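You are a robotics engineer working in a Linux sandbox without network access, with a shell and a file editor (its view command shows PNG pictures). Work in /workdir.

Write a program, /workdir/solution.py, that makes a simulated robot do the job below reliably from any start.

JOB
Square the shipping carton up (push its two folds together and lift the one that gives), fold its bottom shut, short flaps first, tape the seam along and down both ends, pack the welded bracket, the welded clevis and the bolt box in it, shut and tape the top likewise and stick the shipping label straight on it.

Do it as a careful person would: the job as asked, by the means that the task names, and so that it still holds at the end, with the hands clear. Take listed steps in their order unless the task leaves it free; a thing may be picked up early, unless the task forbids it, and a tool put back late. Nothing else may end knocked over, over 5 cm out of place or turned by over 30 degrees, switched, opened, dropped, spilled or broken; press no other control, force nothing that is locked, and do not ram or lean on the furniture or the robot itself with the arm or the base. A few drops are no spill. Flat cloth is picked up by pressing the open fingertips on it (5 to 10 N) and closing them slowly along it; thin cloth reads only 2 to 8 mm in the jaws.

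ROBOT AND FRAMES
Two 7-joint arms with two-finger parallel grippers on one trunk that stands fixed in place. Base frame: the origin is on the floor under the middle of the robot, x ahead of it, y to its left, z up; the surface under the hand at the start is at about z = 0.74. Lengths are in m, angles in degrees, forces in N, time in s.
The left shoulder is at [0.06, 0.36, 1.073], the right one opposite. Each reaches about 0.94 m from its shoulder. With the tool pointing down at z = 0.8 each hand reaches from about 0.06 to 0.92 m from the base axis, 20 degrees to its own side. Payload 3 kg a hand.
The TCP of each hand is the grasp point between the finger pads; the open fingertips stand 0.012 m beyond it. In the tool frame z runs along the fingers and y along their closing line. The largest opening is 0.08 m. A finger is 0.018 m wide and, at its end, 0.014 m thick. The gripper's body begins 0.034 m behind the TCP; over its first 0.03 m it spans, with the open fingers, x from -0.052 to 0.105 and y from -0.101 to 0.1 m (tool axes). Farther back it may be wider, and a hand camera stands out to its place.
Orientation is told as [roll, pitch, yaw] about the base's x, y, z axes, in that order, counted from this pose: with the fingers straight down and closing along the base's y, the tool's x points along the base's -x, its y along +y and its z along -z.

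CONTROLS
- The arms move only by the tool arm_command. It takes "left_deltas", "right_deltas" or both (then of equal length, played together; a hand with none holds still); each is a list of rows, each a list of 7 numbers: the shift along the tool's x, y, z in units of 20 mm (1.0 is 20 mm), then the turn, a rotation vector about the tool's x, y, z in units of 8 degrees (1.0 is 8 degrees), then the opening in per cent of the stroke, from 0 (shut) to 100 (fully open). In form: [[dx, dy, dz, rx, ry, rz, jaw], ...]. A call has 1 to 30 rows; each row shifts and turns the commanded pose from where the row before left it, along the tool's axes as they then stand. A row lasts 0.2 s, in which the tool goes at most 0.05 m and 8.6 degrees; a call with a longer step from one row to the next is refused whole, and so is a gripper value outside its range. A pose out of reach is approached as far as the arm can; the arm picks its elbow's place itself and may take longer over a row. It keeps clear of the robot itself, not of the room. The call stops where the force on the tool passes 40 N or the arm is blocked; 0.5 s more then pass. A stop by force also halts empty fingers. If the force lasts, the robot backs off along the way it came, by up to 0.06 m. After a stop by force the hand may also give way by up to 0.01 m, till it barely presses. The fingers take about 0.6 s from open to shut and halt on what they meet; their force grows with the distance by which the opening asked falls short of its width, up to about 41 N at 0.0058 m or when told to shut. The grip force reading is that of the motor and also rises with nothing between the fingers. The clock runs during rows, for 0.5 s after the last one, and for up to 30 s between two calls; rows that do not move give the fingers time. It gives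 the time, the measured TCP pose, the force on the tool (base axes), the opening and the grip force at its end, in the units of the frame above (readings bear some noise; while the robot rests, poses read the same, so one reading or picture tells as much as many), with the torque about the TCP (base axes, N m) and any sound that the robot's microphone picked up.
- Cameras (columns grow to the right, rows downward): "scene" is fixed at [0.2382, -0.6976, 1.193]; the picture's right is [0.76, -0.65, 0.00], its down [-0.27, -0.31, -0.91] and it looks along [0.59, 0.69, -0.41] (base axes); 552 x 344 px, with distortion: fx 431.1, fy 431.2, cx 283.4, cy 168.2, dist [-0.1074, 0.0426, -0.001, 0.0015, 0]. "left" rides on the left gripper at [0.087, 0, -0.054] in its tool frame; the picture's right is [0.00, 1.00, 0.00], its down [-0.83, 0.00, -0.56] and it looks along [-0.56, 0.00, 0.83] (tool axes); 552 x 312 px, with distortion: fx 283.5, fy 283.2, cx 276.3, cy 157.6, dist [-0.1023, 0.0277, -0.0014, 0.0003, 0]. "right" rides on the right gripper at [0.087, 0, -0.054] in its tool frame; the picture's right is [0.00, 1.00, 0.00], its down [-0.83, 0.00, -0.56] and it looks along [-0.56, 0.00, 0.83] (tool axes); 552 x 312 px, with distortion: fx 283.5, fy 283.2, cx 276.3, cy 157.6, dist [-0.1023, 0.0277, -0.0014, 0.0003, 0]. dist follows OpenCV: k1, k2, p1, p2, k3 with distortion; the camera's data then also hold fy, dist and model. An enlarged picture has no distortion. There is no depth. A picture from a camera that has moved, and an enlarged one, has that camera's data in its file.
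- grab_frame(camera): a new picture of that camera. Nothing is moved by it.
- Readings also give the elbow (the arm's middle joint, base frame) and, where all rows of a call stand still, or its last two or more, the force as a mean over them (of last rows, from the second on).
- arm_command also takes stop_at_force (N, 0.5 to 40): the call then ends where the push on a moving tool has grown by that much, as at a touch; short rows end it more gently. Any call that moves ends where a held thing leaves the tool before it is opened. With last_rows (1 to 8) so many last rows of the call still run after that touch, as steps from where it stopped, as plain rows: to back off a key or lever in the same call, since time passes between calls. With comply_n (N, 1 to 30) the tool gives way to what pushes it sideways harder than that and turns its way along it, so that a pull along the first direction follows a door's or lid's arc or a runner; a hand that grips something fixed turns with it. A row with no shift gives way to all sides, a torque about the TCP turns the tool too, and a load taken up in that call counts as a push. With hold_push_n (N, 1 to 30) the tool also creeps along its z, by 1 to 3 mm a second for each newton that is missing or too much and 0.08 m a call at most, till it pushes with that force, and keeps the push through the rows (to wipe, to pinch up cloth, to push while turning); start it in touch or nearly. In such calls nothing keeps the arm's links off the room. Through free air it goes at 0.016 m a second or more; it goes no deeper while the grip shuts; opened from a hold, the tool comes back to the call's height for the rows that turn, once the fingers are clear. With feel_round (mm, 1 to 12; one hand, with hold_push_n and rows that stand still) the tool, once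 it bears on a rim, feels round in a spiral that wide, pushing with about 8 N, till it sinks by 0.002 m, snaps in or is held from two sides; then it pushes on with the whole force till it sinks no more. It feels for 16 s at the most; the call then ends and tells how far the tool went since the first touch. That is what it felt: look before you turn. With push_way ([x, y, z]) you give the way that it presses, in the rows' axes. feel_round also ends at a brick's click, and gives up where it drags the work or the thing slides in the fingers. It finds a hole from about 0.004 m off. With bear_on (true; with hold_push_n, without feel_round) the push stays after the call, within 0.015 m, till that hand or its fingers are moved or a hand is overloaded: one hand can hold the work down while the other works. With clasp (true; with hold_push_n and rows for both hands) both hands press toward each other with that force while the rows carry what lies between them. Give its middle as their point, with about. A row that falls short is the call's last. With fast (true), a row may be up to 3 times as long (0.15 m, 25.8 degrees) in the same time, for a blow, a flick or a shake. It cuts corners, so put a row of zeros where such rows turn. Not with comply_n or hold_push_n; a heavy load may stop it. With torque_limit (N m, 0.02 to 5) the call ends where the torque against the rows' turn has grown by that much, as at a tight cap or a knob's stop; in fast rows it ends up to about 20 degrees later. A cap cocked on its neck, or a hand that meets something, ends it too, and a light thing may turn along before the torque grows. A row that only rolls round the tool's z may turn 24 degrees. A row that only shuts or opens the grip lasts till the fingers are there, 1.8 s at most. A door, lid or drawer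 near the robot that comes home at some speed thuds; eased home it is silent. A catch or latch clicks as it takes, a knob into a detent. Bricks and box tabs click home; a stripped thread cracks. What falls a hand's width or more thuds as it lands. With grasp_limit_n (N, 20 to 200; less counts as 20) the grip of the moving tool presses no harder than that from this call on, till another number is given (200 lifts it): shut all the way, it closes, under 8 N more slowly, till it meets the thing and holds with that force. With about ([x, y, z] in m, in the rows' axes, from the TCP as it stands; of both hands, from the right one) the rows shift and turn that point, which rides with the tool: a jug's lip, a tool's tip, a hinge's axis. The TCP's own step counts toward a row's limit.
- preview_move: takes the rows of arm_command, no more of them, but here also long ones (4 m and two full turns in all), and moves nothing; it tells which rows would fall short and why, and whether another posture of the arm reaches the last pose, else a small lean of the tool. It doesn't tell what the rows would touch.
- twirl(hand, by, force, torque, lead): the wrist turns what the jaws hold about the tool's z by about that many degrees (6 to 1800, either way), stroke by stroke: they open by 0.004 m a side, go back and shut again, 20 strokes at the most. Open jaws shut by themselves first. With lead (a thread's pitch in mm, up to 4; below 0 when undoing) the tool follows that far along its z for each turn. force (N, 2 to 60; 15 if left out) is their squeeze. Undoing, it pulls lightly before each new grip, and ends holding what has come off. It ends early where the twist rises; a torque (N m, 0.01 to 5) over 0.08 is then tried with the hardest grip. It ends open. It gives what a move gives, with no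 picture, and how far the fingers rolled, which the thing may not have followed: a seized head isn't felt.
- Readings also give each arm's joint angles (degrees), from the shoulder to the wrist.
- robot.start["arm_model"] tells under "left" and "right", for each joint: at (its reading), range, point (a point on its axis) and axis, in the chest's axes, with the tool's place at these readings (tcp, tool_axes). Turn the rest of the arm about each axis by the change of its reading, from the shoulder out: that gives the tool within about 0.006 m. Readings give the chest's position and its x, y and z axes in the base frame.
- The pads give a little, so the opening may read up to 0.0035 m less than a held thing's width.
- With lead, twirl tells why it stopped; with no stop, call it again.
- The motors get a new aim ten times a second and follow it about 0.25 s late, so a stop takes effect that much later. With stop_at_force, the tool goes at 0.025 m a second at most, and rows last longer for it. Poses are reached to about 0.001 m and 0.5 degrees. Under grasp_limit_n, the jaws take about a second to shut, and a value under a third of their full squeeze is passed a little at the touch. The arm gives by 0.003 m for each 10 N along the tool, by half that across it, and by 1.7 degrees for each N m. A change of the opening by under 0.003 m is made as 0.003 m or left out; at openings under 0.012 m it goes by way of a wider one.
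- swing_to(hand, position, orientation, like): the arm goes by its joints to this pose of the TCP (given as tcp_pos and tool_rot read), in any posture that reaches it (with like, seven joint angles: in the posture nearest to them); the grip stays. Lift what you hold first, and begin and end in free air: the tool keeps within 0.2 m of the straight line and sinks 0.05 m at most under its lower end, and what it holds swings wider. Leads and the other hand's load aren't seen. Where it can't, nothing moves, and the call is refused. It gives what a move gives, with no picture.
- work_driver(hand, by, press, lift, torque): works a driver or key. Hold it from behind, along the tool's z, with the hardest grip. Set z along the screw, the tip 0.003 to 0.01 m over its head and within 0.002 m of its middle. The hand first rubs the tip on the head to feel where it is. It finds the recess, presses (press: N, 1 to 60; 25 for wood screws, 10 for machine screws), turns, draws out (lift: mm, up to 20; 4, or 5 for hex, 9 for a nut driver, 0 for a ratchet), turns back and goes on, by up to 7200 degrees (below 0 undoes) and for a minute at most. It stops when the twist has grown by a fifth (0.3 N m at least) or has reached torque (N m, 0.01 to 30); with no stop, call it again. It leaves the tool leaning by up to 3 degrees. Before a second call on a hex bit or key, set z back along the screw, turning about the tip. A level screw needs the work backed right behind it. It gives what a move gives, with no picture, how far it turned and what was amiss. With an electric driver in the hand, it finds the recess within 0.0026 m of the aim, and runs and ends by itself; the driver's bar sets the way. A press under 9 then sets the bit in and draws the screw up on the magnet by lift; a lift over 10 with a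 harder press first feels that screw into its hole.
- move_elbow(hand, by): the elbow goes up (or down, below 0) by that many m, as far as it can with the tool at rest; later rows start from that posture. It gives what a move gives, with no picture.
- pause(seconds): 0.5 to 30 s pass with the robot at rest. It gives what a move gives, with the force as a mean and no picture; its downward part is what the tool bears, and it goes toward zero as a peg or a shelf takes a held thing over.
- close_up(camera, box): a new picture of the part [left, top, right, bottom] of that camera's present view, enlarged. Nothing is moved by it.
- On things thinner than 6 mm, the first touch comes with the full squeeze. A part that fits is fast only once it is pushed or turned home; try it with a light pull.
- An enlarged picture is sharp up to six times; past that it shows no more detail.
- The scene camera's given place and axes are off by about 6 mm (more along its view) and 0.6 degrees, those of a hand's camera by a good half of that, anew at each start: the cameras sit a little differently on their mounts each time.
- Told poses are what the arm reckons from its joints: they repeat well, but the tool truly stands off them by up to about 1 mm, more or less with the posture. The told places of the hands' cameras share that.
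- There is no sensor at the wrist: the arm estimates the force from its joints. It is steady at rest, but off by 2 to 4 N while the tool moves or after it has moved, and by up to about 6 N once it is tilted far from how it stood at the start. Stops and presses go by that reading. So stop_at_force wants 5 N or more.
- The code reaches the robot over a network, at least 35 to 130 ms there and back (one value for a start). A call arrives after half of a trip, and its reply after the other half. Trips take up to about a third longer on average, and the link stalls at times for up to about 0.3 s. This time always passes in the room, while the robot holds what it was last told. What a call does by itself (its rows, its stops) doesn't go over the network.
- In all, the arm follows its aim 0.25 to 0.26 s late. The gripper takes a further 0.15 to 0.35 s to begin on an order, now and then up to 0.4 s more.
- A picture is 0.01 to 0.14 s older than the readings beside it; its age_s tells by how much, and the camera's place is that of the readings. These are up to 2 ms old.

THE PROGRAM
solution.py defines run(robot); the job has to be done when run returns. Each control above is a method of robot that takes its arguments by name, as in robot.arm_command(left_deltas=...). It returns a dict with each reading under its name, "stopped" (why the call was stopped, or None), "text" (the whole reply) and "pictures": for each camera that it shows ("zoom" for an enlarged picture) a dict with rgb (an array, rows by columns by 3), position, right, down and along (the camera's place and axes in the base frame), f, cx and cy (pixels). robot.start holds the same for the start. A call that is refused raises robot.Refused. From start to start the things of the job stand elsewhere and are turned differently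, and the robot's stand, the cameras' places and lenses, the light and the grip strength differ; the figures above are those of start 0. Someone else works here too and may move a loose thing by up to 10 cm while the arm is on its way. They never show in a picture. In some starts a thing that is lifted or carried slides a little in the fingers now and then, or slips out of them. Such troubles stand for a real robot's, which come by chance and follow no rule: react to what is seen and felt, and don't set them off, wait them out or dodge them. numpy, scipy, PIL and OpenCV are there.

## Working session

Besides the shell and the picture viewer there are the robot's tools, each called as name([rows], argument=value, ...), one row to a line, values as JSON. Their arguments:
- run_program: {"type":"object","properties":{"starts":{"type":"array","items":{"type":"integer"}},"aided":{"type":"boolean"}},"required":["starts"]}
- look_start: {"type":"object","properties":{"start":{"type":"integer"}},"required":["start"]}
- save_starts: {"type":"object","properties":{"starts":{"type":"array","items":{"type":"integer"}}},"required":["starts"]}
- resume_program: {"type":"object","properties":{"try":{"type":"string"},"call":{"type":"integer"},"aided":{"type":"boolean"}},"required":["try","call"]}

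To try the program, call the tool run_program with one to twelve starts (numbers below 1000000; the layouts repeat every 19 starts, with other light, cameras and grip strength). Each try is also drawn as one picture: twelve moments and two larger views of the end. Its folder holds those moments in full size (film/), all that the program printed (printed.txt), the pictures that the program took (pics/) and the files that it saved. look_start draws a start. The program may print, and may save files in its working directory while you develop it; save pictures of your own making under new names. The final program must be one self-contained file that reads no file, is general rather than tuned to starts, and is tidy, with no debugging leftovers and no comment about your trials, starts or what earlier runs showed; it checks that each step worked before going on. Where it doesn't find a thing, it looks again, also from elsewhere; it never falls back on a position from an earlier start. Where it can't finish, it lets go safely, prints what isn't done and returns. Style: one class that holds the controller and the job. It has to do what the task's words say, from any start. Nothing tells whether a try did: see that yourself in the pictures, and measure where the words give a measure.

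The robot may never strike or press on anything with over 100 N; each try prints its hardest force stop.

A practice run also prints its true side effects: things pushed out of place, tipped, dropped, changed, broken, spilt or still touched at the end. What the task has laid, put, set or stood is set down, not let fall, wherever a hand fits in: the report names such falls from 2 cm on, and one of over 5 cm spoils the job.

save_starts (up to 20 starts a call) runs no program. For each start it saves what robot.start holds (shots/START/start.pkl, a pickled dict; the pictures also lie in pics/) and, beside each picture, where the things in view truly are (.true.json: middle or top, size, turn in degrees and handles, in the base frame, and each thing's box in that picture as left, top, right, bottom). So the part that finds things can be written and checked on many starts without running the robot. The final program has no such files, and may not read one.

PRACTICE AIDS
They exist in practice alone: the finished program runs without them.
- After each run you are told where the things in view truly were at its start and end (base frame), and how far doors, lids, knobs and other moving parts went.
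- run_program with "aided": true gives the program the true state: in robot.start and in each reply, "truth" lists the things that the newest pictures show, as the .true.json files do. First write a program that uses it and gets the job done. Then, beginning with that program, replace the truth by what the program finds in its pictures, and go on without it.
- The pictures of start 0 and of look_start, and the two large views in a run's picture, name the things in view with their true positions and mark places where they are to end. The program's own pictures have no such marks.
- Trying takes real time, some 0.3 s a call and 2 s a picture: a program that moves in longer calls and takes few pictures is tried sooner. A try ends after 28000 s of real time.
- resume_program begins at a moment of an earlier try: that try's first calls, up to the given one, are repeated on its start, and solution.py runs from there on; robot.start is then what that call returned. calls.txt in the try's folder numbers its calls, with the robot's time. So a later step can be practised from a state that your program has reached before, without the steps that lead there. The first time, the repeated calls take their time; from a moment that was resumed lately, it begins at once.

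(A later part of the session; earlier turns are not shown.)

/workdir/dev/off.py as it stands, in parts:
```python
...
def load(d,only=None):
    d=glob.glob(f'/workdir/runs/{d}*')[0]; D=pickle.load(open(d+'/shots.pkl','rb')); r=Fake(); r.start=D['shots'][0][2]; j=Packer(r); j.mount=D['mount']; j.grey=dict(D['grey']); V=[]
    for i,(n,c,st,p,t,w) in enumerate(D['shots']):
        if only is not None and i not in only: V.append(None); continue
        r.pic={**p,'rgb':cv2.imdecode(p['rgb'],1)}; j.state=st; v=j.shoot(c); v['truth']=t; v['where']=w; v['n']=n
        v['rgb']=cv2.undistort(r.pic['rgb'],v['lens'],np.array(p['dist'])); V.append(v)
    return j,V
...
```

```bash
cd /workdir; sed -n 1,330p src/f_job.py
```

```text
    # ------------------------------------------------------------------ squaring the carton up

    def work_spot(self):
        """Where the upright carton is worked on: in reach of both hands, and midway between the feeder and the gun."""
        return np.array([max(0.67, self.front_edge + 0.09), np.clip(self.midway, -0.27, -0.18), -8.0])

    def flat_spot(self):
        return np.array([self.front_edge + 0.075, max(self.midway - 0.005, -0.32), -90.0])

    def lay_out(self):
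        """Draws the flat carton straight before the robot, where both hands reach its folds."""
        goal = self.flat_spot()
        self.clear_parts(goal[1] + 0.41)
        for _ in range(6):
            place = self.find_lying()
            miss = goal - place[:3]
            if np.all(np.abs(miss) < [0.009, 0.015, 7]):
                return
            # The card only turns with the fingertips while it slides, so a short way is given a bow.
            bow = np.array([0.0, np.clip(abs(miss[2]) * 0.003 - np.hypot(*miss[:2]) / 2, 0.0, 0.05)])
            poses = [(np.array([*(place[:2] + miss[:2] * 1.07 * share + bow * sin(180 * share)), TABLE + 0.018]),
                      hand(place[2] + miss[2] * 1.15 * share + 270)) for share in np.linspace(0, 1, 12)]
            self.rest("left")
            self.jaw["right"] = 100
            self.travel({"right": raised(poses[0], 0.02)}, 0.9)
            self.go("right", poses[0], step=0.004)
            self.go("right", *poses[1:], step=0.01)
            self.shift("right", UP * 0.05, step=0.02)
        raise RuntimeError("the flat carton can't be drawn into reach")

    def open_tube(self):
        """Pushes the folds together, lifts the right one and takes it over the top, well past square."""
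        x, y, heading, shear = self.places["carton"]
        along, shear = way(heading), max(shear, 2.0)
        fold = np.array([x, y, TABLE + 0.014]) - along * (LENGTH + WIDTH * cos(shear)) / 2 - way(heading + 90) * 0.008

        def poses(angle, squeeze):
            away = max(0.0, 0.041 - 0.058 * cos(angle) / sin(angle)) - squeeze * max(0.0, cos(angle))
            left = fold - along * (0.008 + away) if anchored else fold - along * 0.075 + UP * 0.18
            right = fold + along * (LENGTH + 0.0105) + (WIDTH - squeeze) * (along * cos(angle) + UP * sin(angle))
            return (left, hand(heading + 180, 6)), (right, hand(heading, 6))

        anchored = True
        self.jaw = dict.fromkeys(SIGN, 55)
        self.travel({side: raised(pose, 0.05) for side, pose in zip(SIGN, poses(shear, -0.007))}, 0.98)
        if self.go_both(poses(shear, -0.007), stop_at_force=12):
            raise RuntimeError("a finger came down on the carton")
        self.go_both(poses(shear, 0.0))
        angle, squeeze = shear, 0.0
        schedule = [(2, 12), (2.5, 22), (5, 24), (10, 24), (15, 22), (20, 20), (27, 16), (34, 14),
                    *[(goal, 13) for goal in range(41, 98, 7)], (103, 12), (111, 10), (120, 8), (130, 6), (137, 5), (110, 5), (95, 4)]
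        for goal, force in schedule:
            if goal < shear:
                continue
            push = self.force("right") @ (along * cos(angle) + UP * sin(angle))
            harder = np.clip((force - push) / 2200, -0.006, 0.008)
            self.go_both(*[poses(angle + (goal - angle) * t, squeeze + harder * t) for t in (0.25, 0.5, 0.75, 1)])
            angle, squeeze = goal, squeeze + harder
            if angle == 34 and np.linalg.norm(self.pose("right")[0] - self.pose("left")[0]) > 0.377:
                self.go_both(*[poses(back, squeeze) for back in np.linspace(34, 2, 12)], poses(2, -0.007), step=0.01)
                raise RuntimeError("the fold doesn't give")
            if angle == 97:
                anchored = False
                self.go("left", shifted(self.aim["left"], -along * 0.006), poses(angle, squeeze)[0], step=0.03)
        self.shift("right", along * 0.005 + UP * 0.03, step=0.005)

    def stand_up(self):
        """Clasps the lying tube by its ends and stands it on its top flaps; the hands end high enough to clear the feeder."""
        def hold(centre, gap, roll, azimuth=90):
            return clasp(centre, azimuth, gap, roll, 48)

        x, y, heading, _ = self.places["carton"]
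        start = np.array([x, y, TABLE + 0.085]) - way(heading + 90) * 0.018
        ahead = self.front_edge + 0.105
        end = np.array([ahead, max(self.work_spot()[1], 0.26 - np.sqrt(0.765 ** 2 - (ahead - 0.08) ** 2)), ON_FLAPS + 0.0175])
        high = [1, 1, 0] * end + UP * 0.925
        self.jaw = dict.fromkeys(SIGN, 55)
        self.travel(dict(zip(SIGN, hold(start + UP * 0.06, 0.144, -33, heading + 180))), 0.98)
        self.go_both(hold(start, 0.129, -33, heading + 180))
        self.go_both(hold(start, 0.108, -33, heading + 180), step=0.003)
        self.go_both(hold(start + UP * 0.09, 0.108, -33, heading + 180), hold(high, 0.108, -33), step=0.02)
        self.go_both(*[hold(high, 0.108, roll) for roll in range(-27, 58, 6)])
        self.go_both(hold(end, 0.108, 57), step=0.01)
        self.level, self.places["carton"] = ON_FLAPS, np.array([ahead - 0.007, end[1], -90.0, 90.0])
        self.go_both(hold(end, 0.128, 57), step=0.005)
        self.go_both(hold(end + UP * 0.05, 0.134, 45), hold(end + UP * 0.14, 0.154, 0))

    def stands(self):
        """Whether the tube has come to stand; else notes where it lies."""
        if self.level:
            with suppress(RuntimeError):
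                self.find_standing((0, 0))
                return True
        self.level = None
        self.find_lying()
        return False

    def square_up(self):
        self.lay_out()
        self.repeat(self.open_tube, lambda: self.find_lying()[3] > 70)
        self.repeat(self.stand_up, self.stands, 3)

    # ------------------------------------------------------------------ folding the flaps

    def on_short(self, sign, angle, gap, radius=0.052, y=0.0):
        return on_flap(self.at(sign * (LENGTH + BOARD) / 2, y, SHORT_HINGE - LONG_HINGE), sign * way(self.heading), angle, radius, gap)

    def on_long(self, sign, angle, gap, radius, x=0.0):
        return on_flap(self.at(x, sign * (WIDTH + BOARD) / 2), sign * way(self.heading + 90), angle, radius, gap)

    def push_long(self, sign, angle, gap=0.0):
        """The pose that pushes the left (+1) or right (-1) long flap to this angle."""
        rotation = hand(self.heading + 90 * sign, np.interp(angle, (-30, 0), (35, 52)))
        return touch(rotation, *self.on_long(sign, angle, gap, np.interp(angle, (0, 55), (0.069, 0.047))))

    def crease_both_shorts(self):
        """Folds both short flaps of the crosswise tube well over at once, so that they stay leaning in."""
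        def poses(angle, gap=0.0):
            rotations = {sign: hand(self.heading + 22 - 90 * sign) for sign in (-1, 1)}
            return [touch(rotation, *self.on_short(sign, angle, gap), -np.sign(sign * rotation[:, 1] @ way(self.heading)))
                    for sign, rotation in rotations.items()]

        self.jaw = dict.fromkeys(SIGN, 100)
        self.travel(dict(zip(SIGN, poses(0, 0.013))), 1.07)
        self.go_both(poses(0), step=0.01)
        self.go_both(*[poses(angle) for angle in range(5, 121, 5)])
        self.go_both(*[poses(angle, 0.003) for angle in range(111, 54, -8)])
        self.go_both([raised(pose, 0.08) for pose in poses(55, 0.003)])

    def turn_carton(self):
        """Pinches the near long flap and slides the tube round to the work spot, its seam pointing away."""
        start, goal = self.places["carton"][:3], self.work_spot()
        arm = -way(start[2] + 90) * (WIDTH + BOARD) / 2
        steps = [start, (start[0], goal[1], start[2]), *np.linspace((start[0], goal[1], start[2]), (start[0], *goal[1:]), 17), goal]
        poses = [(np.array([x, y, 0.972]) + turn(UP, heading - start[2]) @ arm, hand(heading)) for x, y, heading in steps]
        self.rest("left")
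        self.jaw["right"] = 40
        self.travel({"right": raised(poses[0], 0.05)})
        self.go("right", poses[0], step=0.02)
        self.grip("right", 0)
        self.go("right", *poses[1:], step=0.01)
        self.places["carton"] = np.array([*goal, 90.0])
        self.grip("right", 60)
        self.shift("right", UP * 0.07)

    def tuck_longs(self, start):
        """Holds the short flaps down till the left long flap is over them, and then brings the right one over."""
        between = self.at(0, -0.046, -0.008), hand(self.heading - 90)
        self.jaw = dict.fromkeys(SIGN, 100)
        self.travel({"left": raised(self.push_long(1, start, 0.03), 0.1), "right": raised(between, 0.14)})
        self.go_both((self.push_long(1, start, 0.01), raised(between, 0.07)), step=0.02)
        self.go("right", between, step=0.008)
        self.go("left", *[self.push_long(1, angle) for angle in np.arange(start, 65, 4)])
        self.go_both(*[(self.push_long(1, 64 + 4 * k), raised(between, 0.033 * k)) for k in (1, 2, 3, 4)])
        self.go("right", raised(self.push_long(-1, start, 0.03), 0.1), self.push_long(-1, start, 0.02), step=0.025, jaw=60)
        self.go("right", *[self.push_long(-1, angle) for angle in np.arange(start, 81, 4)], step=0.008)

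    def catch_longs(self):
        """Brings both long flaps most of the way down again from where they have sprung back to."""
        self.jaw = {"left": 100, "right": 60}
        self.travel({side: self.push_long(sign, 12, 0.012) for side, sign in SIGN.items()})
        self.go_both(*[(self.push_long(1, angle), self.push_long(-1, angle)) for angle in range(12, 81, 4)])

    def hold_longs(self):
        """Presses the long flaps home and leaves the left hand holding both, at the near end of the seam."""
        self.go_both(*[(self.push_long(1, angle), self.push_long(-1, angle)) for angle in (85, 89, 93)])
        self.press("right", self.push_long(-1, 93), 9)
        self.go("left", *[self.push_long(1, angle, 0.003) for angle in (80, 65, 50, 35, 18)])
        self.go("left", raised(self.push_long(1, 18, 0.01), 0.02), jaw=0)
        slanted = hand(self.heading + 150, 25)
        finger = np.sign(slanted[:, 1] @ way(self.heading + 90))
        self.go("left", *[touch(slanted, *self.on_long(1, angle, gap, 0.056, -0.07), finger, 0)
                          for angle, gap in [(18, 0.012), *((angle, 0) for angle in range(18, 89, 5))]])
        across = self.at(-0.075, 0, 0.002) - slanted @ [0.009, 0, 0.012], slanted
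        self.go("left", raised(across, 0.001), jaw=45, step=0.005)
        self.press("left", across, 12)
        self.shift("right", [0, -0.02, 0.1], step=0.02)

    def in_place(self, *stands, sides=SIGN):
        """Whether the upright carton is found at the work spot."""
        self.find_standing(*stands, sides=sides)
        return np.all(np.abs(self.work_spot() - self.places["carton"][:3]) < [0.014, 0.03, 6])

    def fold_bottom(self):
        self.repeat(self.crease_both_shorts, lambda: self.find_standing((58, 0), (0, 0))[::2].min() > 40)
        self.repeat(self.turn_carton, lambda: self.in_place((58, 0)))
        self.tuck_longs(0)
        self.hold_longs()

    def crease_each_short(self):
        """Folds the short flaps of the packed carton well over in turn, while the left hand holds its rim."""
        def pose(sign, angle, gap=0.0):
            return touch(hand(self.heading + 180), *self.on_short(sign, angle, gap, np.interp(angle, (0, 50), (0.066, 0.052)), -0.025))

        rim = touch(hand(self.heading + 90, 45), self.at(0, 0.074, 0.002), UP)
        self.rest("left", "right")
        self.jaw = {"left": 5, "right": 60}
        self.travel({"left": raised(rim, 0.01)})
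        self.go("left", raised(rim, -0.009), step=0.004)
        for sign in (-1, 1):
            self.travel({"right": pose(sign, 0, 0.012)}, 0.96)
            self.go("right", *[pose(sign, angle) for angle in range(0, 121, 5)])
            self.go("right", *[pose(sign, angle, 0.004) for angle in range(107, 54, -13)])
        self.go_both([raised(self.aim[side], 0.1) for side in SIGN])

    def raise_longs(self):
        """Brings the spread long flaps upright, from where they spring back only a little."""
        def poses(outward, gap=0.0):
            if outward < 35:
                return [touch(hand(self.heading + 90 * sign, 35), *self.on_long(sign, -outward, gap, 0.066)) for sign in (1, -1)]
            rotations = {sign: hand(self.heading + 90 * sign, 35) for sign in (1, -1)}
            return [(self.on_long(sign, -outward, -BOARD / 2, FLAP)[0] + sign * way(self.heading + 90) * (gap - 0.001)
                     - rotation @ [-0.009, 0, 0.003], rotation) for sign, rotation in rotations.items()]

        self.jaw = dict.fromkeys(SIGN, 80)
        self.travel(dict(zip(SIGN, poses(78, 0.013))), 0.97, step=0.03)
        self.go_both(*[poses(outward) for outward in np.linspace(78, 0, 20)])
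        self.go_both(*[poses(outward, outward / 4400) for outward in np.linspace(6, 35, 6)])
        self.go_both([raised(pose, 0.08) for pose in poses(35, 0.008)])

    def fold_top(self):
        self.repeat(self.crease_each_short, lambda: self.find_standing((60, -75), (0, -75))[::2].min() > 40)
        self.repeat(self.raise_longs, lambda: self.find_standing((60, -27), (60, -75))[1::2].min() > -42)
        self.tuck_longs(-32)
        self.hold_longs()

    # ------------------------------------------------------------------ taping

    def gun_pose(self, x, h, pitch, normal=90, force=0.0, point=ROLLER, y=0.0):
        """The pose that puts a point of the gun at (x, h) over the seam and presses with force against the normal."""
        outward = np.array([cos(normal), sin(normal)])
        frame = np.array([[-sin(pitch), cos(pitch)], [cos(pitch), sin(pitch)]])
        lever = frame @ (point - [self.gun_slide, 0])
        across = np.array([-lever[1], lever[0]])
        give = force * (0.00042 * outward + 0.022 * across * (across @ outward))
        x, h = np.array([x, h]) - give - lever
        rotation = axes(UP * cos(pitch) - way(self.heading) * sin(pitch), way(self.heading + 90))
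        return self.at(x, y, h + 0.0005), turn(rotation[:, 1], -GUN_LEAN) @ rotation

    def grip_handle(self, grasp):
        self.jaw["right"] = 100
        self.travel({"right": raised(grasp, 0.06)}, 0.92)
        if self.go("right", grasp, stop_at_force=12) or abs(self.grip("right", 0) - HANDLE) > 0.003:
            raise RuntimeError("the tape gun's handle isn't in the jaws")

    def take_gun(self):
        """Grips the gun by its handle and lifts it."""
        x, y, heading = self.places["gun"]
        grasp = np.array([x, y, TABLE]) + turn(UP, heading) @ GUN_GRIP, hand(heading + 180, GUN_LEAN)
        self.grip_handle(grasp)
        self.carried, self.gun_home, self.gun_slide = ("right", "gun", grasp), self.places["gun"], 0.0
        self.shift("right", UP * 0.03, step=0.015)

    def longest_stroke(self, points, spin=0.0):
        """Poses of the right fingertips along as many of the points as some stance reaches; an upright hand turns by spin."""
        def stroke(azimuth, lean):
            poses = [touch(hand(azimuth + spin * share * (lean == 0), lean), point, UP)
                     for point, share in zip(points, np.linspace(-0.5, 0.5, len(points)))]
            return list(takewhile(lambda pose: self.room("right", pose, "gun") > -0.005, poses))

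        stances = (200, 0), (270, 0), (200, 25), (240, 25), (270, 25), (375, -55), (350, -55)
        return max((stroke(*stance) for stance in stances), key=len)

    def tip_gun(self):
        """Pushes a gun that stands on edge over toward its place; False if the fingers don't get beside it."""
        roll, heading = placed([GUN_ROLL], self.places["gun"], TABLE + 0.045)[0], self.places["gun"][2]
        push = way(heading + 90) * np.sign(way(heading + 90)[:2] @ (self.gun_home[:2] - [0.1, 0.05] - roll[:2]))
        poses = self.longest_stroke([roll - push * 0.055, roll + push * 0.025])
        if len(poses) == 2:
            self.jaw["right"] = 0
            self.travel({"right": raised(poses[0], 0.06)}, 0.97)
            self.go("right", poses[0], stop_at_force=8)
            self.shift("right", push * 0.08, step=0.01)
            self.shift("right", UP * 0.08)
            self.places["gun"] = self.places["gun"] + push * 0.08
        return len(poses) == 2

    def drag_gun(self):
        """Presses two fingertips on the roll and slides the gun toward its place."""
        start, goal = (placed([GUN_ROLL], place, TABLE + 0.029)[0] for place in (self.places["gun"], self.gun_home))
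        spin = np.clip(wrap(self.gun_home[2] - self.places["gun"][2]), -100, 100) * (np.linalg.norm(goal - start) < 0.12)
        poses = self.longest_stroke([start + (goal - start) * [share ** 2, share, 0] for share in np.linspace(0, 1, 9)], spin)
        if len(poses) < 2:
            raise RuntimeError("the tape gun lies out of reach")
        self.jaw["right"] = 50
        self.travel({"right": raised(poses[0], 0.07)}, 0.97)
        self.go("right", raised(poses[0], -0.012), stop_at_force=6)
        top = self.aim["right"][0][2] - poses[0][0][2]
        top -= self.press("right", self.aim["right"], 9)
        self.go("right", *[raised(pose, top) for pose in poses], step=0.012)
        self.shift("right", UP * 0.06)
        self.places["gun"] = self.places["gun"] + (poses[-1][0] - poses[0][0])

    def turn_gun_over(self):
        """Lifts the upturned gun by its tail, so that it hangs, gives it a half turn and lays it down again."""
        tail, heading = placed([np.array([-0.138, 0.036, 0.029])], self.places["gun"])[0], self.places["gun"][2]
        head = np.minimum(tail + way(heading) * 0.288, [0.84, 1, 1])
        arc = [(head + 0.288 * (UP * sin(slope) - way(heading) * cos(slope)), hand(heading + 180, 35)) for slope in range(70, -1, -5)]
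        self.grip_handle((tail, hand(heading + 360, -30)))
        self.go("right", (arc[2][0], hand(heading + 360, -30)), step=0.03)
        self.travel({"right": raised(arc[0], 0.02)}, 1.07)
        self.go("right", *arc, step=0.015)
        self.grip("right", 60)
        self.shift("right", UP * 0.1)

    def restore_gun(self):
        """Brings a gun that has slipped back to where it was taken from, hub up."""
        def near():
            miss = self.gun_home - self.places["gun"]
            return np.hypot(*miss[:2]) < 0.025 and abs(wrap(miss[2])) < 12

        def mend():
            lie = self.tipped.get("gun")
            if lie == "upturned" and near():
                self.turn_gun_over()
            elif lie != "on edge" or not self.tip_gun():
                self.drag_gun()

        def restored():
            self.find("gun", "right")
            return near() and "gun" not in self.tipped

        if self.gun_home is not None and not restored():
            self.repeat(mend, restored, 12)
        self.gun_home = None

    def gun_route(self):
        """Poses that stand the gun up beside the carton and take it round to the far end, its head low over the work top."""
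        start, facing = self.carried[2]
        corners = [self.gun_pose(x, 0, 5, y=y) for x, y in ((0.06, -0.17), (0.145, -0.13), (0.145, 0))]
```

```bash
cd /workdir; sed -n 330,650p src/f_job.py
```

```text
        corners = [self.gun_pose(x, 0, 5, y=y) for x, y in ((0.06, -0.17), (0.145, -0.13), (0.145, 0))]
        bulk = np.vstack(placed(BOUNDS["gun"], self.places["gun"])) - start
        spin = Rotation.from_matrix(corners[0][1] @ facing.T).as_rotvec()
        route = []
        for share in np.linspace(0.125, 1, 8):
            rotation = Rotation.from_rotvec(spin * share).as_matrix()
            height = TABLE + 0.025 - (bulk @ rotation[2]).min()
            route.append((np.array([*(start + (corners[0][0] - start) * share)[:2], height]), rotation @ facing))
        return route + [raised(corner, height - corner[0][2]) for corner in corners[1:]]

    def beside_carton(self):
        """The pose through which the gun passes between lying flat and standing over the seam."""
        return self.at(0.03, -0.26) * [1, 1, 0] + UP * 0.98, self.gun_pose(0, 0, 45)[1]

    def tape_end(self, sign, pitch):
        """Rolls the tape onto the far (+1) or near (-1) end, in short strokes: the jaws bear most under a growing push."""
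        # Going down, the roller would catch on the wall's upper edge, so there it only dabs.
        strokes = {1: [(-0.047, -0.039), (-0.031, -0.02), (-0.013, -0.002)], -1: [(-0.009, -0.009), (-0.02, -0.031), (-0.037, -0.046)]}
        deeper = 0.0
        for begin, end in strokes[sign]:
            for more in (0.0, 0.0025, 0.0025):
                deeper = min(deeper + more, 0.006)
                sag = 5 * np.clip(self.state["right_width"] - HANDLE, 0, 0.0015)
                x = sign * (LENGTH / 2 + BOARD + ROLLER_RADIUS - deeper)
                self.go("right", *[self.gun_pose(x, h + sag, pitch, 90 - 90 * sign, force)
                                   for h, force in ((begin, -8), (begin, 6), (end, 10), (end, -8))], step=0.004)
                if self.heard("rip"):
                    break

    def tape_far_end_twisting(self):
        """For a weak grip, which bears more the further it is pried: one stroke while the wrist twists on. The gun slides a little."""
        def pose(h, force, twist):
            position, rotation = self.gun_pose(LENGTH / 2 + BOARD + ROLLER_RADIUS, h, 8, 0, force)
            return position, rotation @ turn(UP, twist)

        rolling = [pose(h, 10, np.interp(h, (-0.044, -0.038, 0.0), (2, 6, 13))) for h in (-0.044, -0.041, *np.linspace(-0.038, 0, 8))]
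        self.go("right", pose(-0.046, -2, 0), pose(-0.046, 6, 0), *rolling, pose(0, 4, 6), pose(0.002, -2, 0), step=0.006)
        self.gun_slide = 0.006

    def cut_tape(self):
        """Tips the gun till its blade bites."""
        for pitch, force in ((44, 6), (41, 8), (44, 12), (38, 10)):
            self.go("right", self.gun_pose(-0.119, -0.033, pitch, point=BLADE), step=0.006)
            self.go("right", self.gun_pose(-LENGTH / 2 - BOARD, -0.033, pitch, 180, force, BLADE), step=0.003)
            if self.heard("snap"):
                return

    def draw_tape(self):
        """Rolls the tape up the far end, along the seam and down the near end, and cuts it there."""
        gun = self.gun_pose
        self.go("right", *self.gun_route(), gun(0.14, -0.046, 5))
        self.go("right", gun(0.133, -0.046, 5), step=0.01)
        if self.state["right_gripper_force"] > 23.5:
            self.tape_end(1, 5)
        else:
            self.tape_far_end_twisting()
        self.go("right", gun(0.129, -0.002, 5), gun(0.129, 0.012, 5), gun(0.122, 0.021, 5), gun(0.106, 0.021, 5), step=0.006)
        self.go("right", gun(0.106, 0.014, 5), step=0.003)
        expected = self.aim["right"][0][2]
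        depth = self.press("right", self.aim["right"], 5)
        slid = max(self.pose("right")[0][2] - expected, -self.gun_slide)
        self.gun_slide, top = self.gun_slide + slid, 0.014 - depth - slid
        self.go("right", gun(0, top, 5), step=0.008)
        hold = touch(hand(self.heading + 90, 45), *self.on_long(1, 90, 0, 0.027))
        self.shift("left", UP * 0.03, step=0.01)
        self.go("left", shifted(self.aim["left"], way(self.heading + 90) * 0.06), raised(hold, 0.03), jaw=100)
        self.go("left", raised(hold, -0.001), step=0.01)
        self.press("left", hold, 18)
        self.go("right", gun(-0.106, top, 10), step=0.008)
        self.go("right", gun(-0.108, 0.02, 14), gun(-0.122, 0.022, 25), gun(-0.136, 0.014, 35), gun(-0.139, -0.002, 48),
                gun(-0.136, -0.008, 55), step=0.008)
        self.tape_end(-1, 60)
        self.cut_tape()
        self.go("right", gun(-0.14, -0.05, 42), gun(-0.145, 0.03, 25), step=0.015)

    def return_gun(self):
        home = shifted(self.carried[2], -way(self.gun_home[2]) * self.gun_slide)
        self.go("right", self.gun_pose(-0.03, 0.06, 15, y=-0.03), self.gun_pose(0.05, 0.05, 20, y=-0.17), self.beside_carton(),
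                raised(home, 0.05))
        self.set_down(home)
        self.gun_home = None

    def taped(self):
        """Whether tape shows all along the seam and down both ends."""
        self.find_standing((90, 90), (90, 35))
        views = self.view_standing(0, SIGN)
        self.rest("left")
        for sign in (1, -1):
            views += self.look(right=(self.at(sign * 0.085, 0), self.heading + 90 - 90 * sign, CAMERA_TILT, 0.17))
        track = [(x, BOARD, UP) for x in np.linspace(-0.095, 0.095, 14)]
        track += [(sign * (LENGTH / 2 + BOARD), h, sign * way(self.heading)) for sign in (1, -1) for h in (-0.016, -0.03, -0.044)]
        for x, h, outward in track:
            points = np.array([self.at(x, y, h) for y in (-0.04, -0.012, 0.012, 0.04)])
            sheen = 0.3 * (h < 0)  # Tape is redder than card; on the ends, which few views show, its glare counts too.
            if not any(self.sample(view, view["tint"][..., 0] + sheen * np.log(view["light"]), points) @ [-1, 1, 1, -1] > 0.11
                       for view in views if (view["origin"] - points[0]) @ outward > 0.02):
                return False
        return True

    def holds_flaps(self):
        return np.linalg.norm(self.aim["left"][0] - self.at(-0.075, 0)) < 0.05

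    def tape_once(self):
        if not (self.holds_flaps() and self.in_place((90, 90), sides=["right"])):
            self.restore_gun()
            if not self.in_place((87, 35), (90, 90)):
                self.repeat(self.slide_home, lambda: self.in_place((87, 35), (90, 90)), 3)
            self.catch_longs()
            self.hold_longs()
            self.find_standing((90, 90), sides=["right"])
        self.find("gun", "right")
        if not self.holds_flaps():
            raise RuntimeError("the flaps have sprung up")
        self.take_gun()
        self.draw_tape()
        self.return_gun()
        self.shift("left", UP * 0.08)

    def tape(self):
        self.repeat(self.tape_once, self.taped, 6)
        with suppress(RuntimeError):
            self.restore_gun()

    # ------------------------------------------------------------------ packing

    def astride(self):
        return [(self.at(0, 0.22 * sign, 0.12), hand(180 + 55 * sign)) for sign in SIGN.values()]

    def clasp_walls(self, centre):
        """Comes down on both sides of the upright carton and clasps its long walls."""
        def hold(height, gap):
            return clasp(centre + UP * height, self.heading + 90, gap, 0, -60)

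        self.rest("left", "right")
        self.jaw = dict.fromkeys(SIGN, 60)
        self.travel(dict(zip(SIGN, self.astride())))
        self.go_both(hold(0.15, 0.14), hold(0, 0.095))
        self.go_both(hold(0, 0.072), step=0.003)

    def unclasp(self, level):
        """Lets go of the carton at the work spot."""
        self.level, self.places["carton"] = level, np.array([*self.work_spot(), 90.0])
        for aside, up, step in ((0.028, 0, 0.005), (0.03, 0.15, 0.045)):
            self.go_both([shifted(self.aim[side], way(self.heading + 90) * aside * sign + UP * up) for side, sign in SIGN.items()], step=step)

    def slide_home(self):
        """Clasps a carton that has been pushed aside and slides it back to the work spot."""
        x, y, heading = self.work_spot()
        self.clasp_walls(self.at(0, 0, -0.02))
        self.go_both(clasp(np.array([x, y, self.at(0, 0, -0.018)[2]]), heading + 90, 0.072, 0, -60), step=0.008)
        self.unclasp(self.level)
        self.go_both(self.astride())

    def flip(self):
        """Clasps the carton by its long walls and turns it end over end onto its taped bottom."""
        goal = self.work_spot()
        start = self.at(0.02, 0) * [1, 1, 0] + UP * 0.845
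        high, end = (np.array([*goal[:2], height]) - way(goal[2]) * 0.02 for height in (0.945, 0.827))

        def hold(centre, roll, heading=goal[2]):
            return clasp(centre, heading + 90, 0.072, -roll, np.interp(roll, (0, 90, 120, 180), (-60, -80, -90, -135)))

        self.clasp_walls(start)
        self.go_both(hold(start + UP * 0.05, 0, self.heading), hold(high, 0), step=0.02)
        self.go_both(*[hold(high, roll) for roll in range(5, 181, 5)])
        self.go_both(hold(end + UP * 0.02, 180), step=0.015)
        self.go_both(hold(end - UP * 0.004, 180), step=0.003, stop_at_force=6)
        self.unclasp(ON_BOTTOM)

    def spread(self):
        """Bends both long flaps far out, so that a hand can come down on the rim."""
        def poses(outward, gap=0.0):
            contacts = {sign: self.on_long(sign, -outward, -BOARD - gap, 0.058, -0.022) for sign in (1, -1)}
            return [touch(hand(self.heading + 90 * sign, 22), point, -normal) for sign, (point, normal) in contacts.items()]

        self.jaw = dict.fromkeys(SIGN, 80)
        self.travel(dict(zip(SIGN, poses(0, 0.012))), 0.98, step=0.03)
        self.go_both(*[poses(outward) for outward in range(0, 146, 5)])
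        self.go_both(*[poses(outward) for outward in range(138, 84, -7)])
        self.go_both([raised(pose, 0.08) for pose in poses(89)])

    def put_in(self, name):
        """Brings a part into the right hand's reach, takes it and lowers it into its corner of the carton."""
        for _ in range(4):
            self.find(name, "left" if self.places[name][1] > 0.15 else "right")
            if self.best_grasp("right", name, self.places[name], True) is None:
                self.relay(name, self.places["carton"][1] + 0.28)
                continue
            self.rest("left")
            if self.pick("right", name, True) is not None:
                break
        else:
            raise RuntimeError(f"the {name} can't be brought into reach")
        x, y, azimuth, hang = CORNERS[name]
        width = self.state["right_width"]
        pose = self.at(x, np.sign(y) * min(abs(y), 0.047 - width / 2), -0.036), hand(self.heading + azimuth)
        beside, over = self.at(x / 2, 0.19, hang + 0.042), self.at(x, 0.04, hang + 0.02)
        self.travel({"right": (beside, pose[1])}, beside[2], step=0.035)
        self.go("right", (over, pose[1]), *[raised(pose, height) for height in (0.04, 0.02, 0.013, 0.008, 0.004, 0)])
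        self.carried = None
        self.grip("right", min(100, (width + 0.01) / 0.0008))
        self.shift("right", UP * 0.17, step=0.03)

    def packed(self, name):
        """Whether the part shows on the carton's floor."""
        self.find_standing((0, -75))
        self.rest("left")
        view, = self.look(right=(self.at(0, 0, -0.08), self.heading + 180, 8, 0.32))
        inside = self.paint(view, placed([block((-0.1, 0.1), (-0.06, 0.06), (0, 0.04))], self.places["carton"]))
        return bool(self.blobs(self.colour(view, name) * inside))

    def turn_over(self):
        self.flip()
        self.find_standing((0, 0))
        self.repeat(self.spread, lambda: self.find_standing((0, -75), (0, 0))[1::2].max() < -60, 3)

    def pack(self):
        for name in PARTS:
            self.repeat(lambda: self.put_in(name), lambda: self.packed(name), 7)
            del self.places[name]

    # ------------------------------------------------------------------ labelling

    def take_label(self):
        """Pinches the label's free end and peels it off the feeder."""
        x, y, heading = self.find("feeder", "left")
        grasp = pinch(np.array([x, y, TABLE + LABEL_HEIGHT + 0.003]) - way(heading) * PANEL / 2, heading, 36, 0.022)
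        self.jaw["left"] = 90
        self.travel({"left": shifted(grasp, -way(heading) * 0.07 + UP * 0.06)})
        self.go("left", shifted(grasp, -way(heading) * 0.05), step=0.02)
        if self.go("left", grasp, stop_at_force=9):
            raise RuntimeError("a finger met the feeder")
        self.grip("left", 0)
        self.go("left", *[shifted(grasp, -way(heading) * back + UP * up) for back, up in ((0.005, 0.02), (0.015, 0.05), (0.03, 0.12))],
                step=0.01)

    def has_label(self):
        """Whether the label is felt between the fingers or, since it is so thin, is at least gone from the feeder."""
        if self.state["left_width"] > 0.00015:
            return self.state["left_width"] < 0.002
        x, y, heading = self.places["feeder"]
        view, = self.look(left=((x, y, TABLE + 0.07), 180 + heading, 35, 0.25))
        patches, = placed([block((0.0, 0.02, 0.04), (-0.03, -0.02, 0.02, 0.03), [LABEL_HEIGHT])], self.places["feeder"])
        return np.nanmean(self.sample(view, self.colour(view, "label"), patches)) < 0.25

    def lay_label(self):
        """Lays the label along the seam, far end first; the right hand pins that end while the left fingers slide off."""
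        def pose(slope):
            hinge = self.at(1.5 * PANEL, 0, 0.002) + 2 * PANEL * (UP * sin(slope) - way(self.heading) * cos(slope))
            return pinch(hinge, self.heading, np.interp(slope, (0, 50), (55, 33)), 0.024)

        pin = touch(hand(self.heading - 75, 45), self.at(0.036, -0.02, 0.002), UP)
        beside = shifted(pin, UP * 0.04 - way(self.heading + 90) * 0.1)
        self.jaw = dict.fromkeys(SIGN, 0)
        self.travel({"right": beside}, 0.98)
        self.go("left", raised(pose(50), 0.06))
        self.go("left", raised(pose(50), 0.01), step=0.02)
        self.go("left", *[pose(slope) for slope in range(50, -1, -5)], step=0.005)
        self.go("right", raised(pin, 0.012), step=0.02)
        idle = self.force("right")[2]
        self.go("right", raised(pin, -0.002), step=0.004)
        self.press("right", self.aim["right"], idle + 10)
        self.grip("left", 12)
        self.shift("left", -0.036 * self.aim["left"][1][:, 2], step=0.004)
        self.shift("left", [-0.03, 0, 0.06])
        self.go("right", raised(pin, 0.02), beside, step=0.02)
        self.rest("left")

    def rub_label(self):
        self.jaw["right"] = 50
        for panel in (1, 0, -1):
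            middle = np.array([*self.places["label"][:2], self.at(0, 0, 0.002)[2]]) + way(self.heading) * panel * PANEL
            pad = touch(hand(self.heading + 180), middle, UP)
            self.travel({"right": raised(pad, 0.006)}, 0.88, step=0.02)
            self.go("right", raised(pad, -0.005), step=0.002)
        self.shift("right", UP * 0.05, step=0.02)

    def labelled(self):
        """Whether the label shows on the carton's top; notes its place."""
        views = self.look(right=(self.at(0, 0), self.heading + 180, 10, 0.24))
        guesses = [(*self.at(x, y)[:2], self.heading + turned)
                   for x in (0, -0.03, 0.03) for y in (0, -0.02, 0.02) for turned in (0, -20, 20)]
        self.places["label"], match = self.search(
            views, "label", lambda place: placed(SHAPES["label"], place, self.at(0, 0, 0.002)[2]), guesses, (0.03, 0.03, 10))
        return match > 0.6

    def label(self):
        self.rest("right")
        self.repeat(self.take_label, self.has_label)
        self.repeat(self.lay_label, self.labelled, 3)
        self.rub_label()
        if not self.labelled() or abs(self.places["label"][2] - self.heading) > 5:
            raise RuntimeError("the label doesn't sit straight")

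    def steps(self):
        return [("look round", self.survey), ("square the carton up", self.square_up),
                ("fold the bottom shut", self.fold_bottom), ("tape the bottom", self.tape),
                ("turn the carton over", self.turn_over), ("pack the parts", self.pack),
                ("fold the top shut", self.fold_top), ("tape the top", self.tape), ("stick the label on", self.label)]

    def work(self):
        steps = self.steps()
        for index, (_, step) in enumerate(steps):
            try:
                step()
            except (RuntimeError, self.robot.Refused) as trouble:
                print(f"Stopped, since {trouble}. Not done: " + ", ".join(name for name, _ in steps[index:]))
                self.let_go()
                break
        self.rest("left", "right")


def run(robot):
    Packer(robot).work()
```

```bash
cd /workdir; cat dev/hook.py; cat dev/exp.py; python3 -c "
import pickle
d=pickle.load(open('shots/0/start.pkl','rb')); print(d.keys())"
```

```text
# ======== development hook (not part of the final program)
import pickle, sys, json, os, traceback, time
np.set_printoptions(precision=4, suppress=True, linewidth=200)
LOG = open('log.txt', 'w')
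def log(*a): print(*a, file=LOG, flush=True)
def f1(v, n=1, k=1): return ','.join(f'{x*k:.{n}f}' for x in v)
class Proxy:
    def __init__(s, robot, n=0):
        s.r = robot; s.start = robot.start; s.Refused = robot.Refused; s.n = n; s.truth = {}; s.shots = []; s.job = None
    def __getattr__(s, name):
        def call(**k):
            st = [f.name for f in traceback.extract_stack()[:-1] if f.name not in ('_run_module_as_main', '_run_code', 'run', 'move', 'go', 'go_both', 'shift', '<module>', '<listcomp>', '<dictcomp>', '<lambda>', 'wrapped', 'attempt', 'exp')]
            try: r = getattr(s.r, name)(**k)
            except s.Refused as e: log('REFUSED', name, e); raise
            s.n += 1
            if name == 'grab_frame':
                s.truth = {t['name']: t for t in r.get('truth', [])}
                s.shots.append((s.n, k['camera'], {a: b for a, b in s.job.state.items() if a not in ('pictures', 'text', 'arm_model', 'truth')}, r['pictures'][k['camera']], s.truth, st[-3:]))
                log(f"#{s.n} pic{len(s.shots)-1} {k['camera']}")
            else:
                notes = [l[:170] for l in r['text'].split('\n') if not l.startswith(('left_', 'right_', 'time_s', 'chest', 'left joints', 'right joints', 'stops so far')) and l.strip()]
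                out = f"#{s.n} {r['time_s']:.0f} {'/'.join(st[-2:])}"
                for h in SIGN:
                    if h + '_deltas' in k or k.get('hand') == h:
                        out += f" {h[0].upper()} {f1(r[h+'_tcp_pos'],0,1e3)} F{f1(r[h+'_force'],0)} w{r[h+'_width']*1e3:.1f}{'g%.0f' % r[h+'_gripper_force'] if r[h+'_gripper_force'] > 5 else ''} q{f1(r[h+'_joint angles'],0)}"
                log(out, *(['!!', *notes] if notes else []))
            return r
        return call
    def save(s):
        sh = [(n, c, st, {**p, 'rgb': cv2.imencode('.png', p['rgb'])[1]}, t, w) for n, c, st, p, t, w in s.shots]
        pickle.dump({'shots': sh, 'grey': s.job.grey, 'mount': s.job.mount}, open('shots.pkl', 'wb'))
NAMES = {'bracket': 'welded bracket', 'clevis': 'welded clevis', 'bolt box': 'bolt box', 'feeder': 'label feeder', 'gun': 'red tape gun', 'label': 'shipping label'}
def run(robot):
    cfg = json.load(open('/workdir/out/cfg.json'))
    saved = pickle.load(open(cfg['state'], 'rb')) if cfg.get('state') else None
    px = Proxy(robot, saved['n'] if saved else 0); job = Packer(px); px.job = job
    if saved: job.__dict__.update(saved["vars"]); job.tipped = job.tipped or {}
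    try: exp(job, px, cfg)
    except Exception: log(traceback.format_exc()); print(traceback.format_exc().strip().split("\n")[-1][:100])
    finally: px.save()
def exp(j, px, cfg):
    def watch(name):
        f = getattr(j, name)
        def wrapped(*a, **k):
            r = f(*a, **k)
            show = lambda v: None if v is None else np.round(v, 4)
            if name in ('find_lying', 'find_standing'):
                log('  >>', name, a, show(j.places['carton']), show(r) if name == 'find_standing' else '', 'match %.2f' % j.last_match)
                t = px.truth.get('shipping carton')
                if t: log('     truth', t['centre'], t['yaw'], t.get('tilt'), {k[16:].replace(' flap', ''): v['now'] for k, v in px.truth.items() if 'now' in v and 'carton' in k})
            elif name == 'search': j.last_match = r[1]
            elif name in ('taped', 'packed'): log('  >>', name, a, r)
            elif name == 'spot':
                t = px.truth.get(NAMES[a[1]]); log('  >> spot', a[1], show(r), 'match %.2f' % j.last_match, 'truth', t and (t['centre'], t['yaw'], t.get('tilt')))
            return r
        setattr(j, name, wrapped)
    for name in ('find_lying', 'find_standing', 'search', 'spot', 'taped', 'packed'): watch(name)
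    lg = j.let_go
    def let_go(): log('  !! LET GO', traceback.format_exc()[-400:]); lg()
    j.let_go = let_go
    def T(tag, *names, cam='scene', pic=False, at=None, size=.3):
        r = px.r.grab_frame(camera=cam); px.n += 1; tr = {t['name']: t for t in r.get('truth', [])}; t = tr.get('shipping carton')
        log('  T', tag, t and (t['centre'], t['yaw'], t.get('tilt')), {k[16:].replace(' flap', ''): v['now'] for k, v in tr.items() if 'now' in v and any(n in k for n in names)}, [(k, v['centre'], v.get('yaw'), v.get('tilt')) for k, v in tr.items() if 'now' not in v and 'centre' in v and any(n in k for n in names)], 'L', j.state['left_force'], 'R', j.state['right_force'])
        p = r['pictures'][cam]
        if at is not None:
            v = np.column_stack([p['right'], p['down'], p['along']]).T @ (at - p['position']); x = v[:2] / v[2]; x = x * (1 - .1 * x @ x); u, w = p['f'] * x[0] + p['cx'], p['f'] * x[1] + p['cy']; hw = p['f'] * size / v[2] / 2; H = p['rgb'].shape[0]; hh = hw * H / 552
            p = px.r.close_up(camera=cam, box=[int(max(0, u - hw)), int(max(0, w - hh)), int(min(552, u + hw)), int(min(H, w + hh))])['pictures']['zoom']; px.n += 1
        if pic or at is not None: cv2.imwrite(f'v_{tag}.png', p['rgb'][..., ::-1])
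    j.T = T
    if cfg.get('code'):
        j.aim = {s: j.pose(s) if np.linalg.norm(j.pose(s)[0] - j.aim[s][0]) > .012 else j.aim[s] for s in SIGN}
        exec(open(cfg['code']).read(), {**globals(), 'j': j, 'self': j, 'px': px, 'T': T}); return
    steps = j.steps()
    for i in range(cfg.get('first', 0), cfg.get('last', 99) + 1):
        if i >= len(steps): break
        pickle.dump({'n': px.n, 'vars': {k: v for k, v in j.__dict__.items() if k not in ('robot', 'state') and not callable(v)}}, open(f'state{i}.pkl', 'wb'))
        log(f'==== step {i} {steps[i][0]} after call {px.n}', {k: np.round(v, 3).tolist() for k, v in j.places.items()}, j.front_edge, j.left_edge)
        steps[i][1]()
    pickle.dump({'n': px.n, 'vars': {k: v for k, v in j.__dict__.items() if k not in ('robot', 'state') and not callable(v)}}, open(f'state{i+1}.pkl', 'wb'))
    log('==== end after call', px.n)
    j.rest('left', 'right')
dict_keys(['stopped', 'text', 'time_s', 'left_tcp_pos', 'left_tool_rot', 'left_force', 'left_ft_torque', 'left_width', 'left_gripper_force', 'left_joint angles', 'left_elbow', 'right_tcp_pos', 'right_tool_rot', 'right_force', 'right_ft_torque', 'right_width', 'right_gripper_force', 'right_joint angles', 'right_elbow', 'chest position', 'chest axes', 'pictures', 'arm_model'])
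```

```bash
cd /workdir; grep -h "heard" runs/101_start256*/log.txt | head -5 | cut -c1-260; python3 - <<'EOF'
import pickle,glob
keys=set()
for f in glob.glob('runs/10[01]*/shots.pkl'):
    d=pickle.load(open(f,'rb'))
    for s in d['shots']:
        keys|=set(s[2].keys())
print(keys)
EOF
ls runs/101_start256*; grep -n "snap\|heard" /tmp/src_101/*.py
```

```text
#145 275 draw_tape/tape_far_end_twisting R 795,-288,1105 F1,0,-4 w22.1g20 q2,36,-15,79,80,87,58 !! heard: rip, rip
#148 280 draw_tape/press R 783,-287,1122 F1,1,3 w22.1g20 q2,33,-15,81,79,88,61 !! heard: rip
#150 284 tape_once/draw_tape R 678,-274,1122 F2,0,4 w22.1g20 q4,14,-15,108,76,84,53 !! heard: rip, rip
#157 296 tape_once/draw_tape R 556,-260,1123 F2,1,7 w22.1g20 q6,-8,-14,134,74,77,44 !! heard: rip, rip, rip
#169 322 draw_tape/cut_tape R 441,-245,1020 F-4,1,-3 w23.4g20 q10,-19,-18,162,89,67,-8 !! heard: snap
{'right_tcp_pos', 'left_width', 'right_gripper_force', "left joints allow a turn about the tool's z of", 'left_ft_torque', 'left_gripper_force', 'right_elbow', 'stopped', 'right_width', 'left_joint angles', "right joints allow a turn about the tool's z of", 'right_force', 'chest position', 'left_tcp_pos', 'left_tool_rot', 'right_joint angles', 'chest axes', 'stops so far', 'right_ft_torque', 'left_force', 'right_tool_rot', 'time_s', 'left_elbow'}
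calls.txt
film
film.png
log.txt
pics
printed.txt
shots.pkl
solution.py
state0.pkl
state1.pkl
state2.pkl
state3.pkl
state4.pkl
state5.pkl
state6.pkl
state7.pkl
state8.pkl
state9.pkl
/tmp/src_101/f_job.py:371:            if "snap" in self.state["text"]:
```

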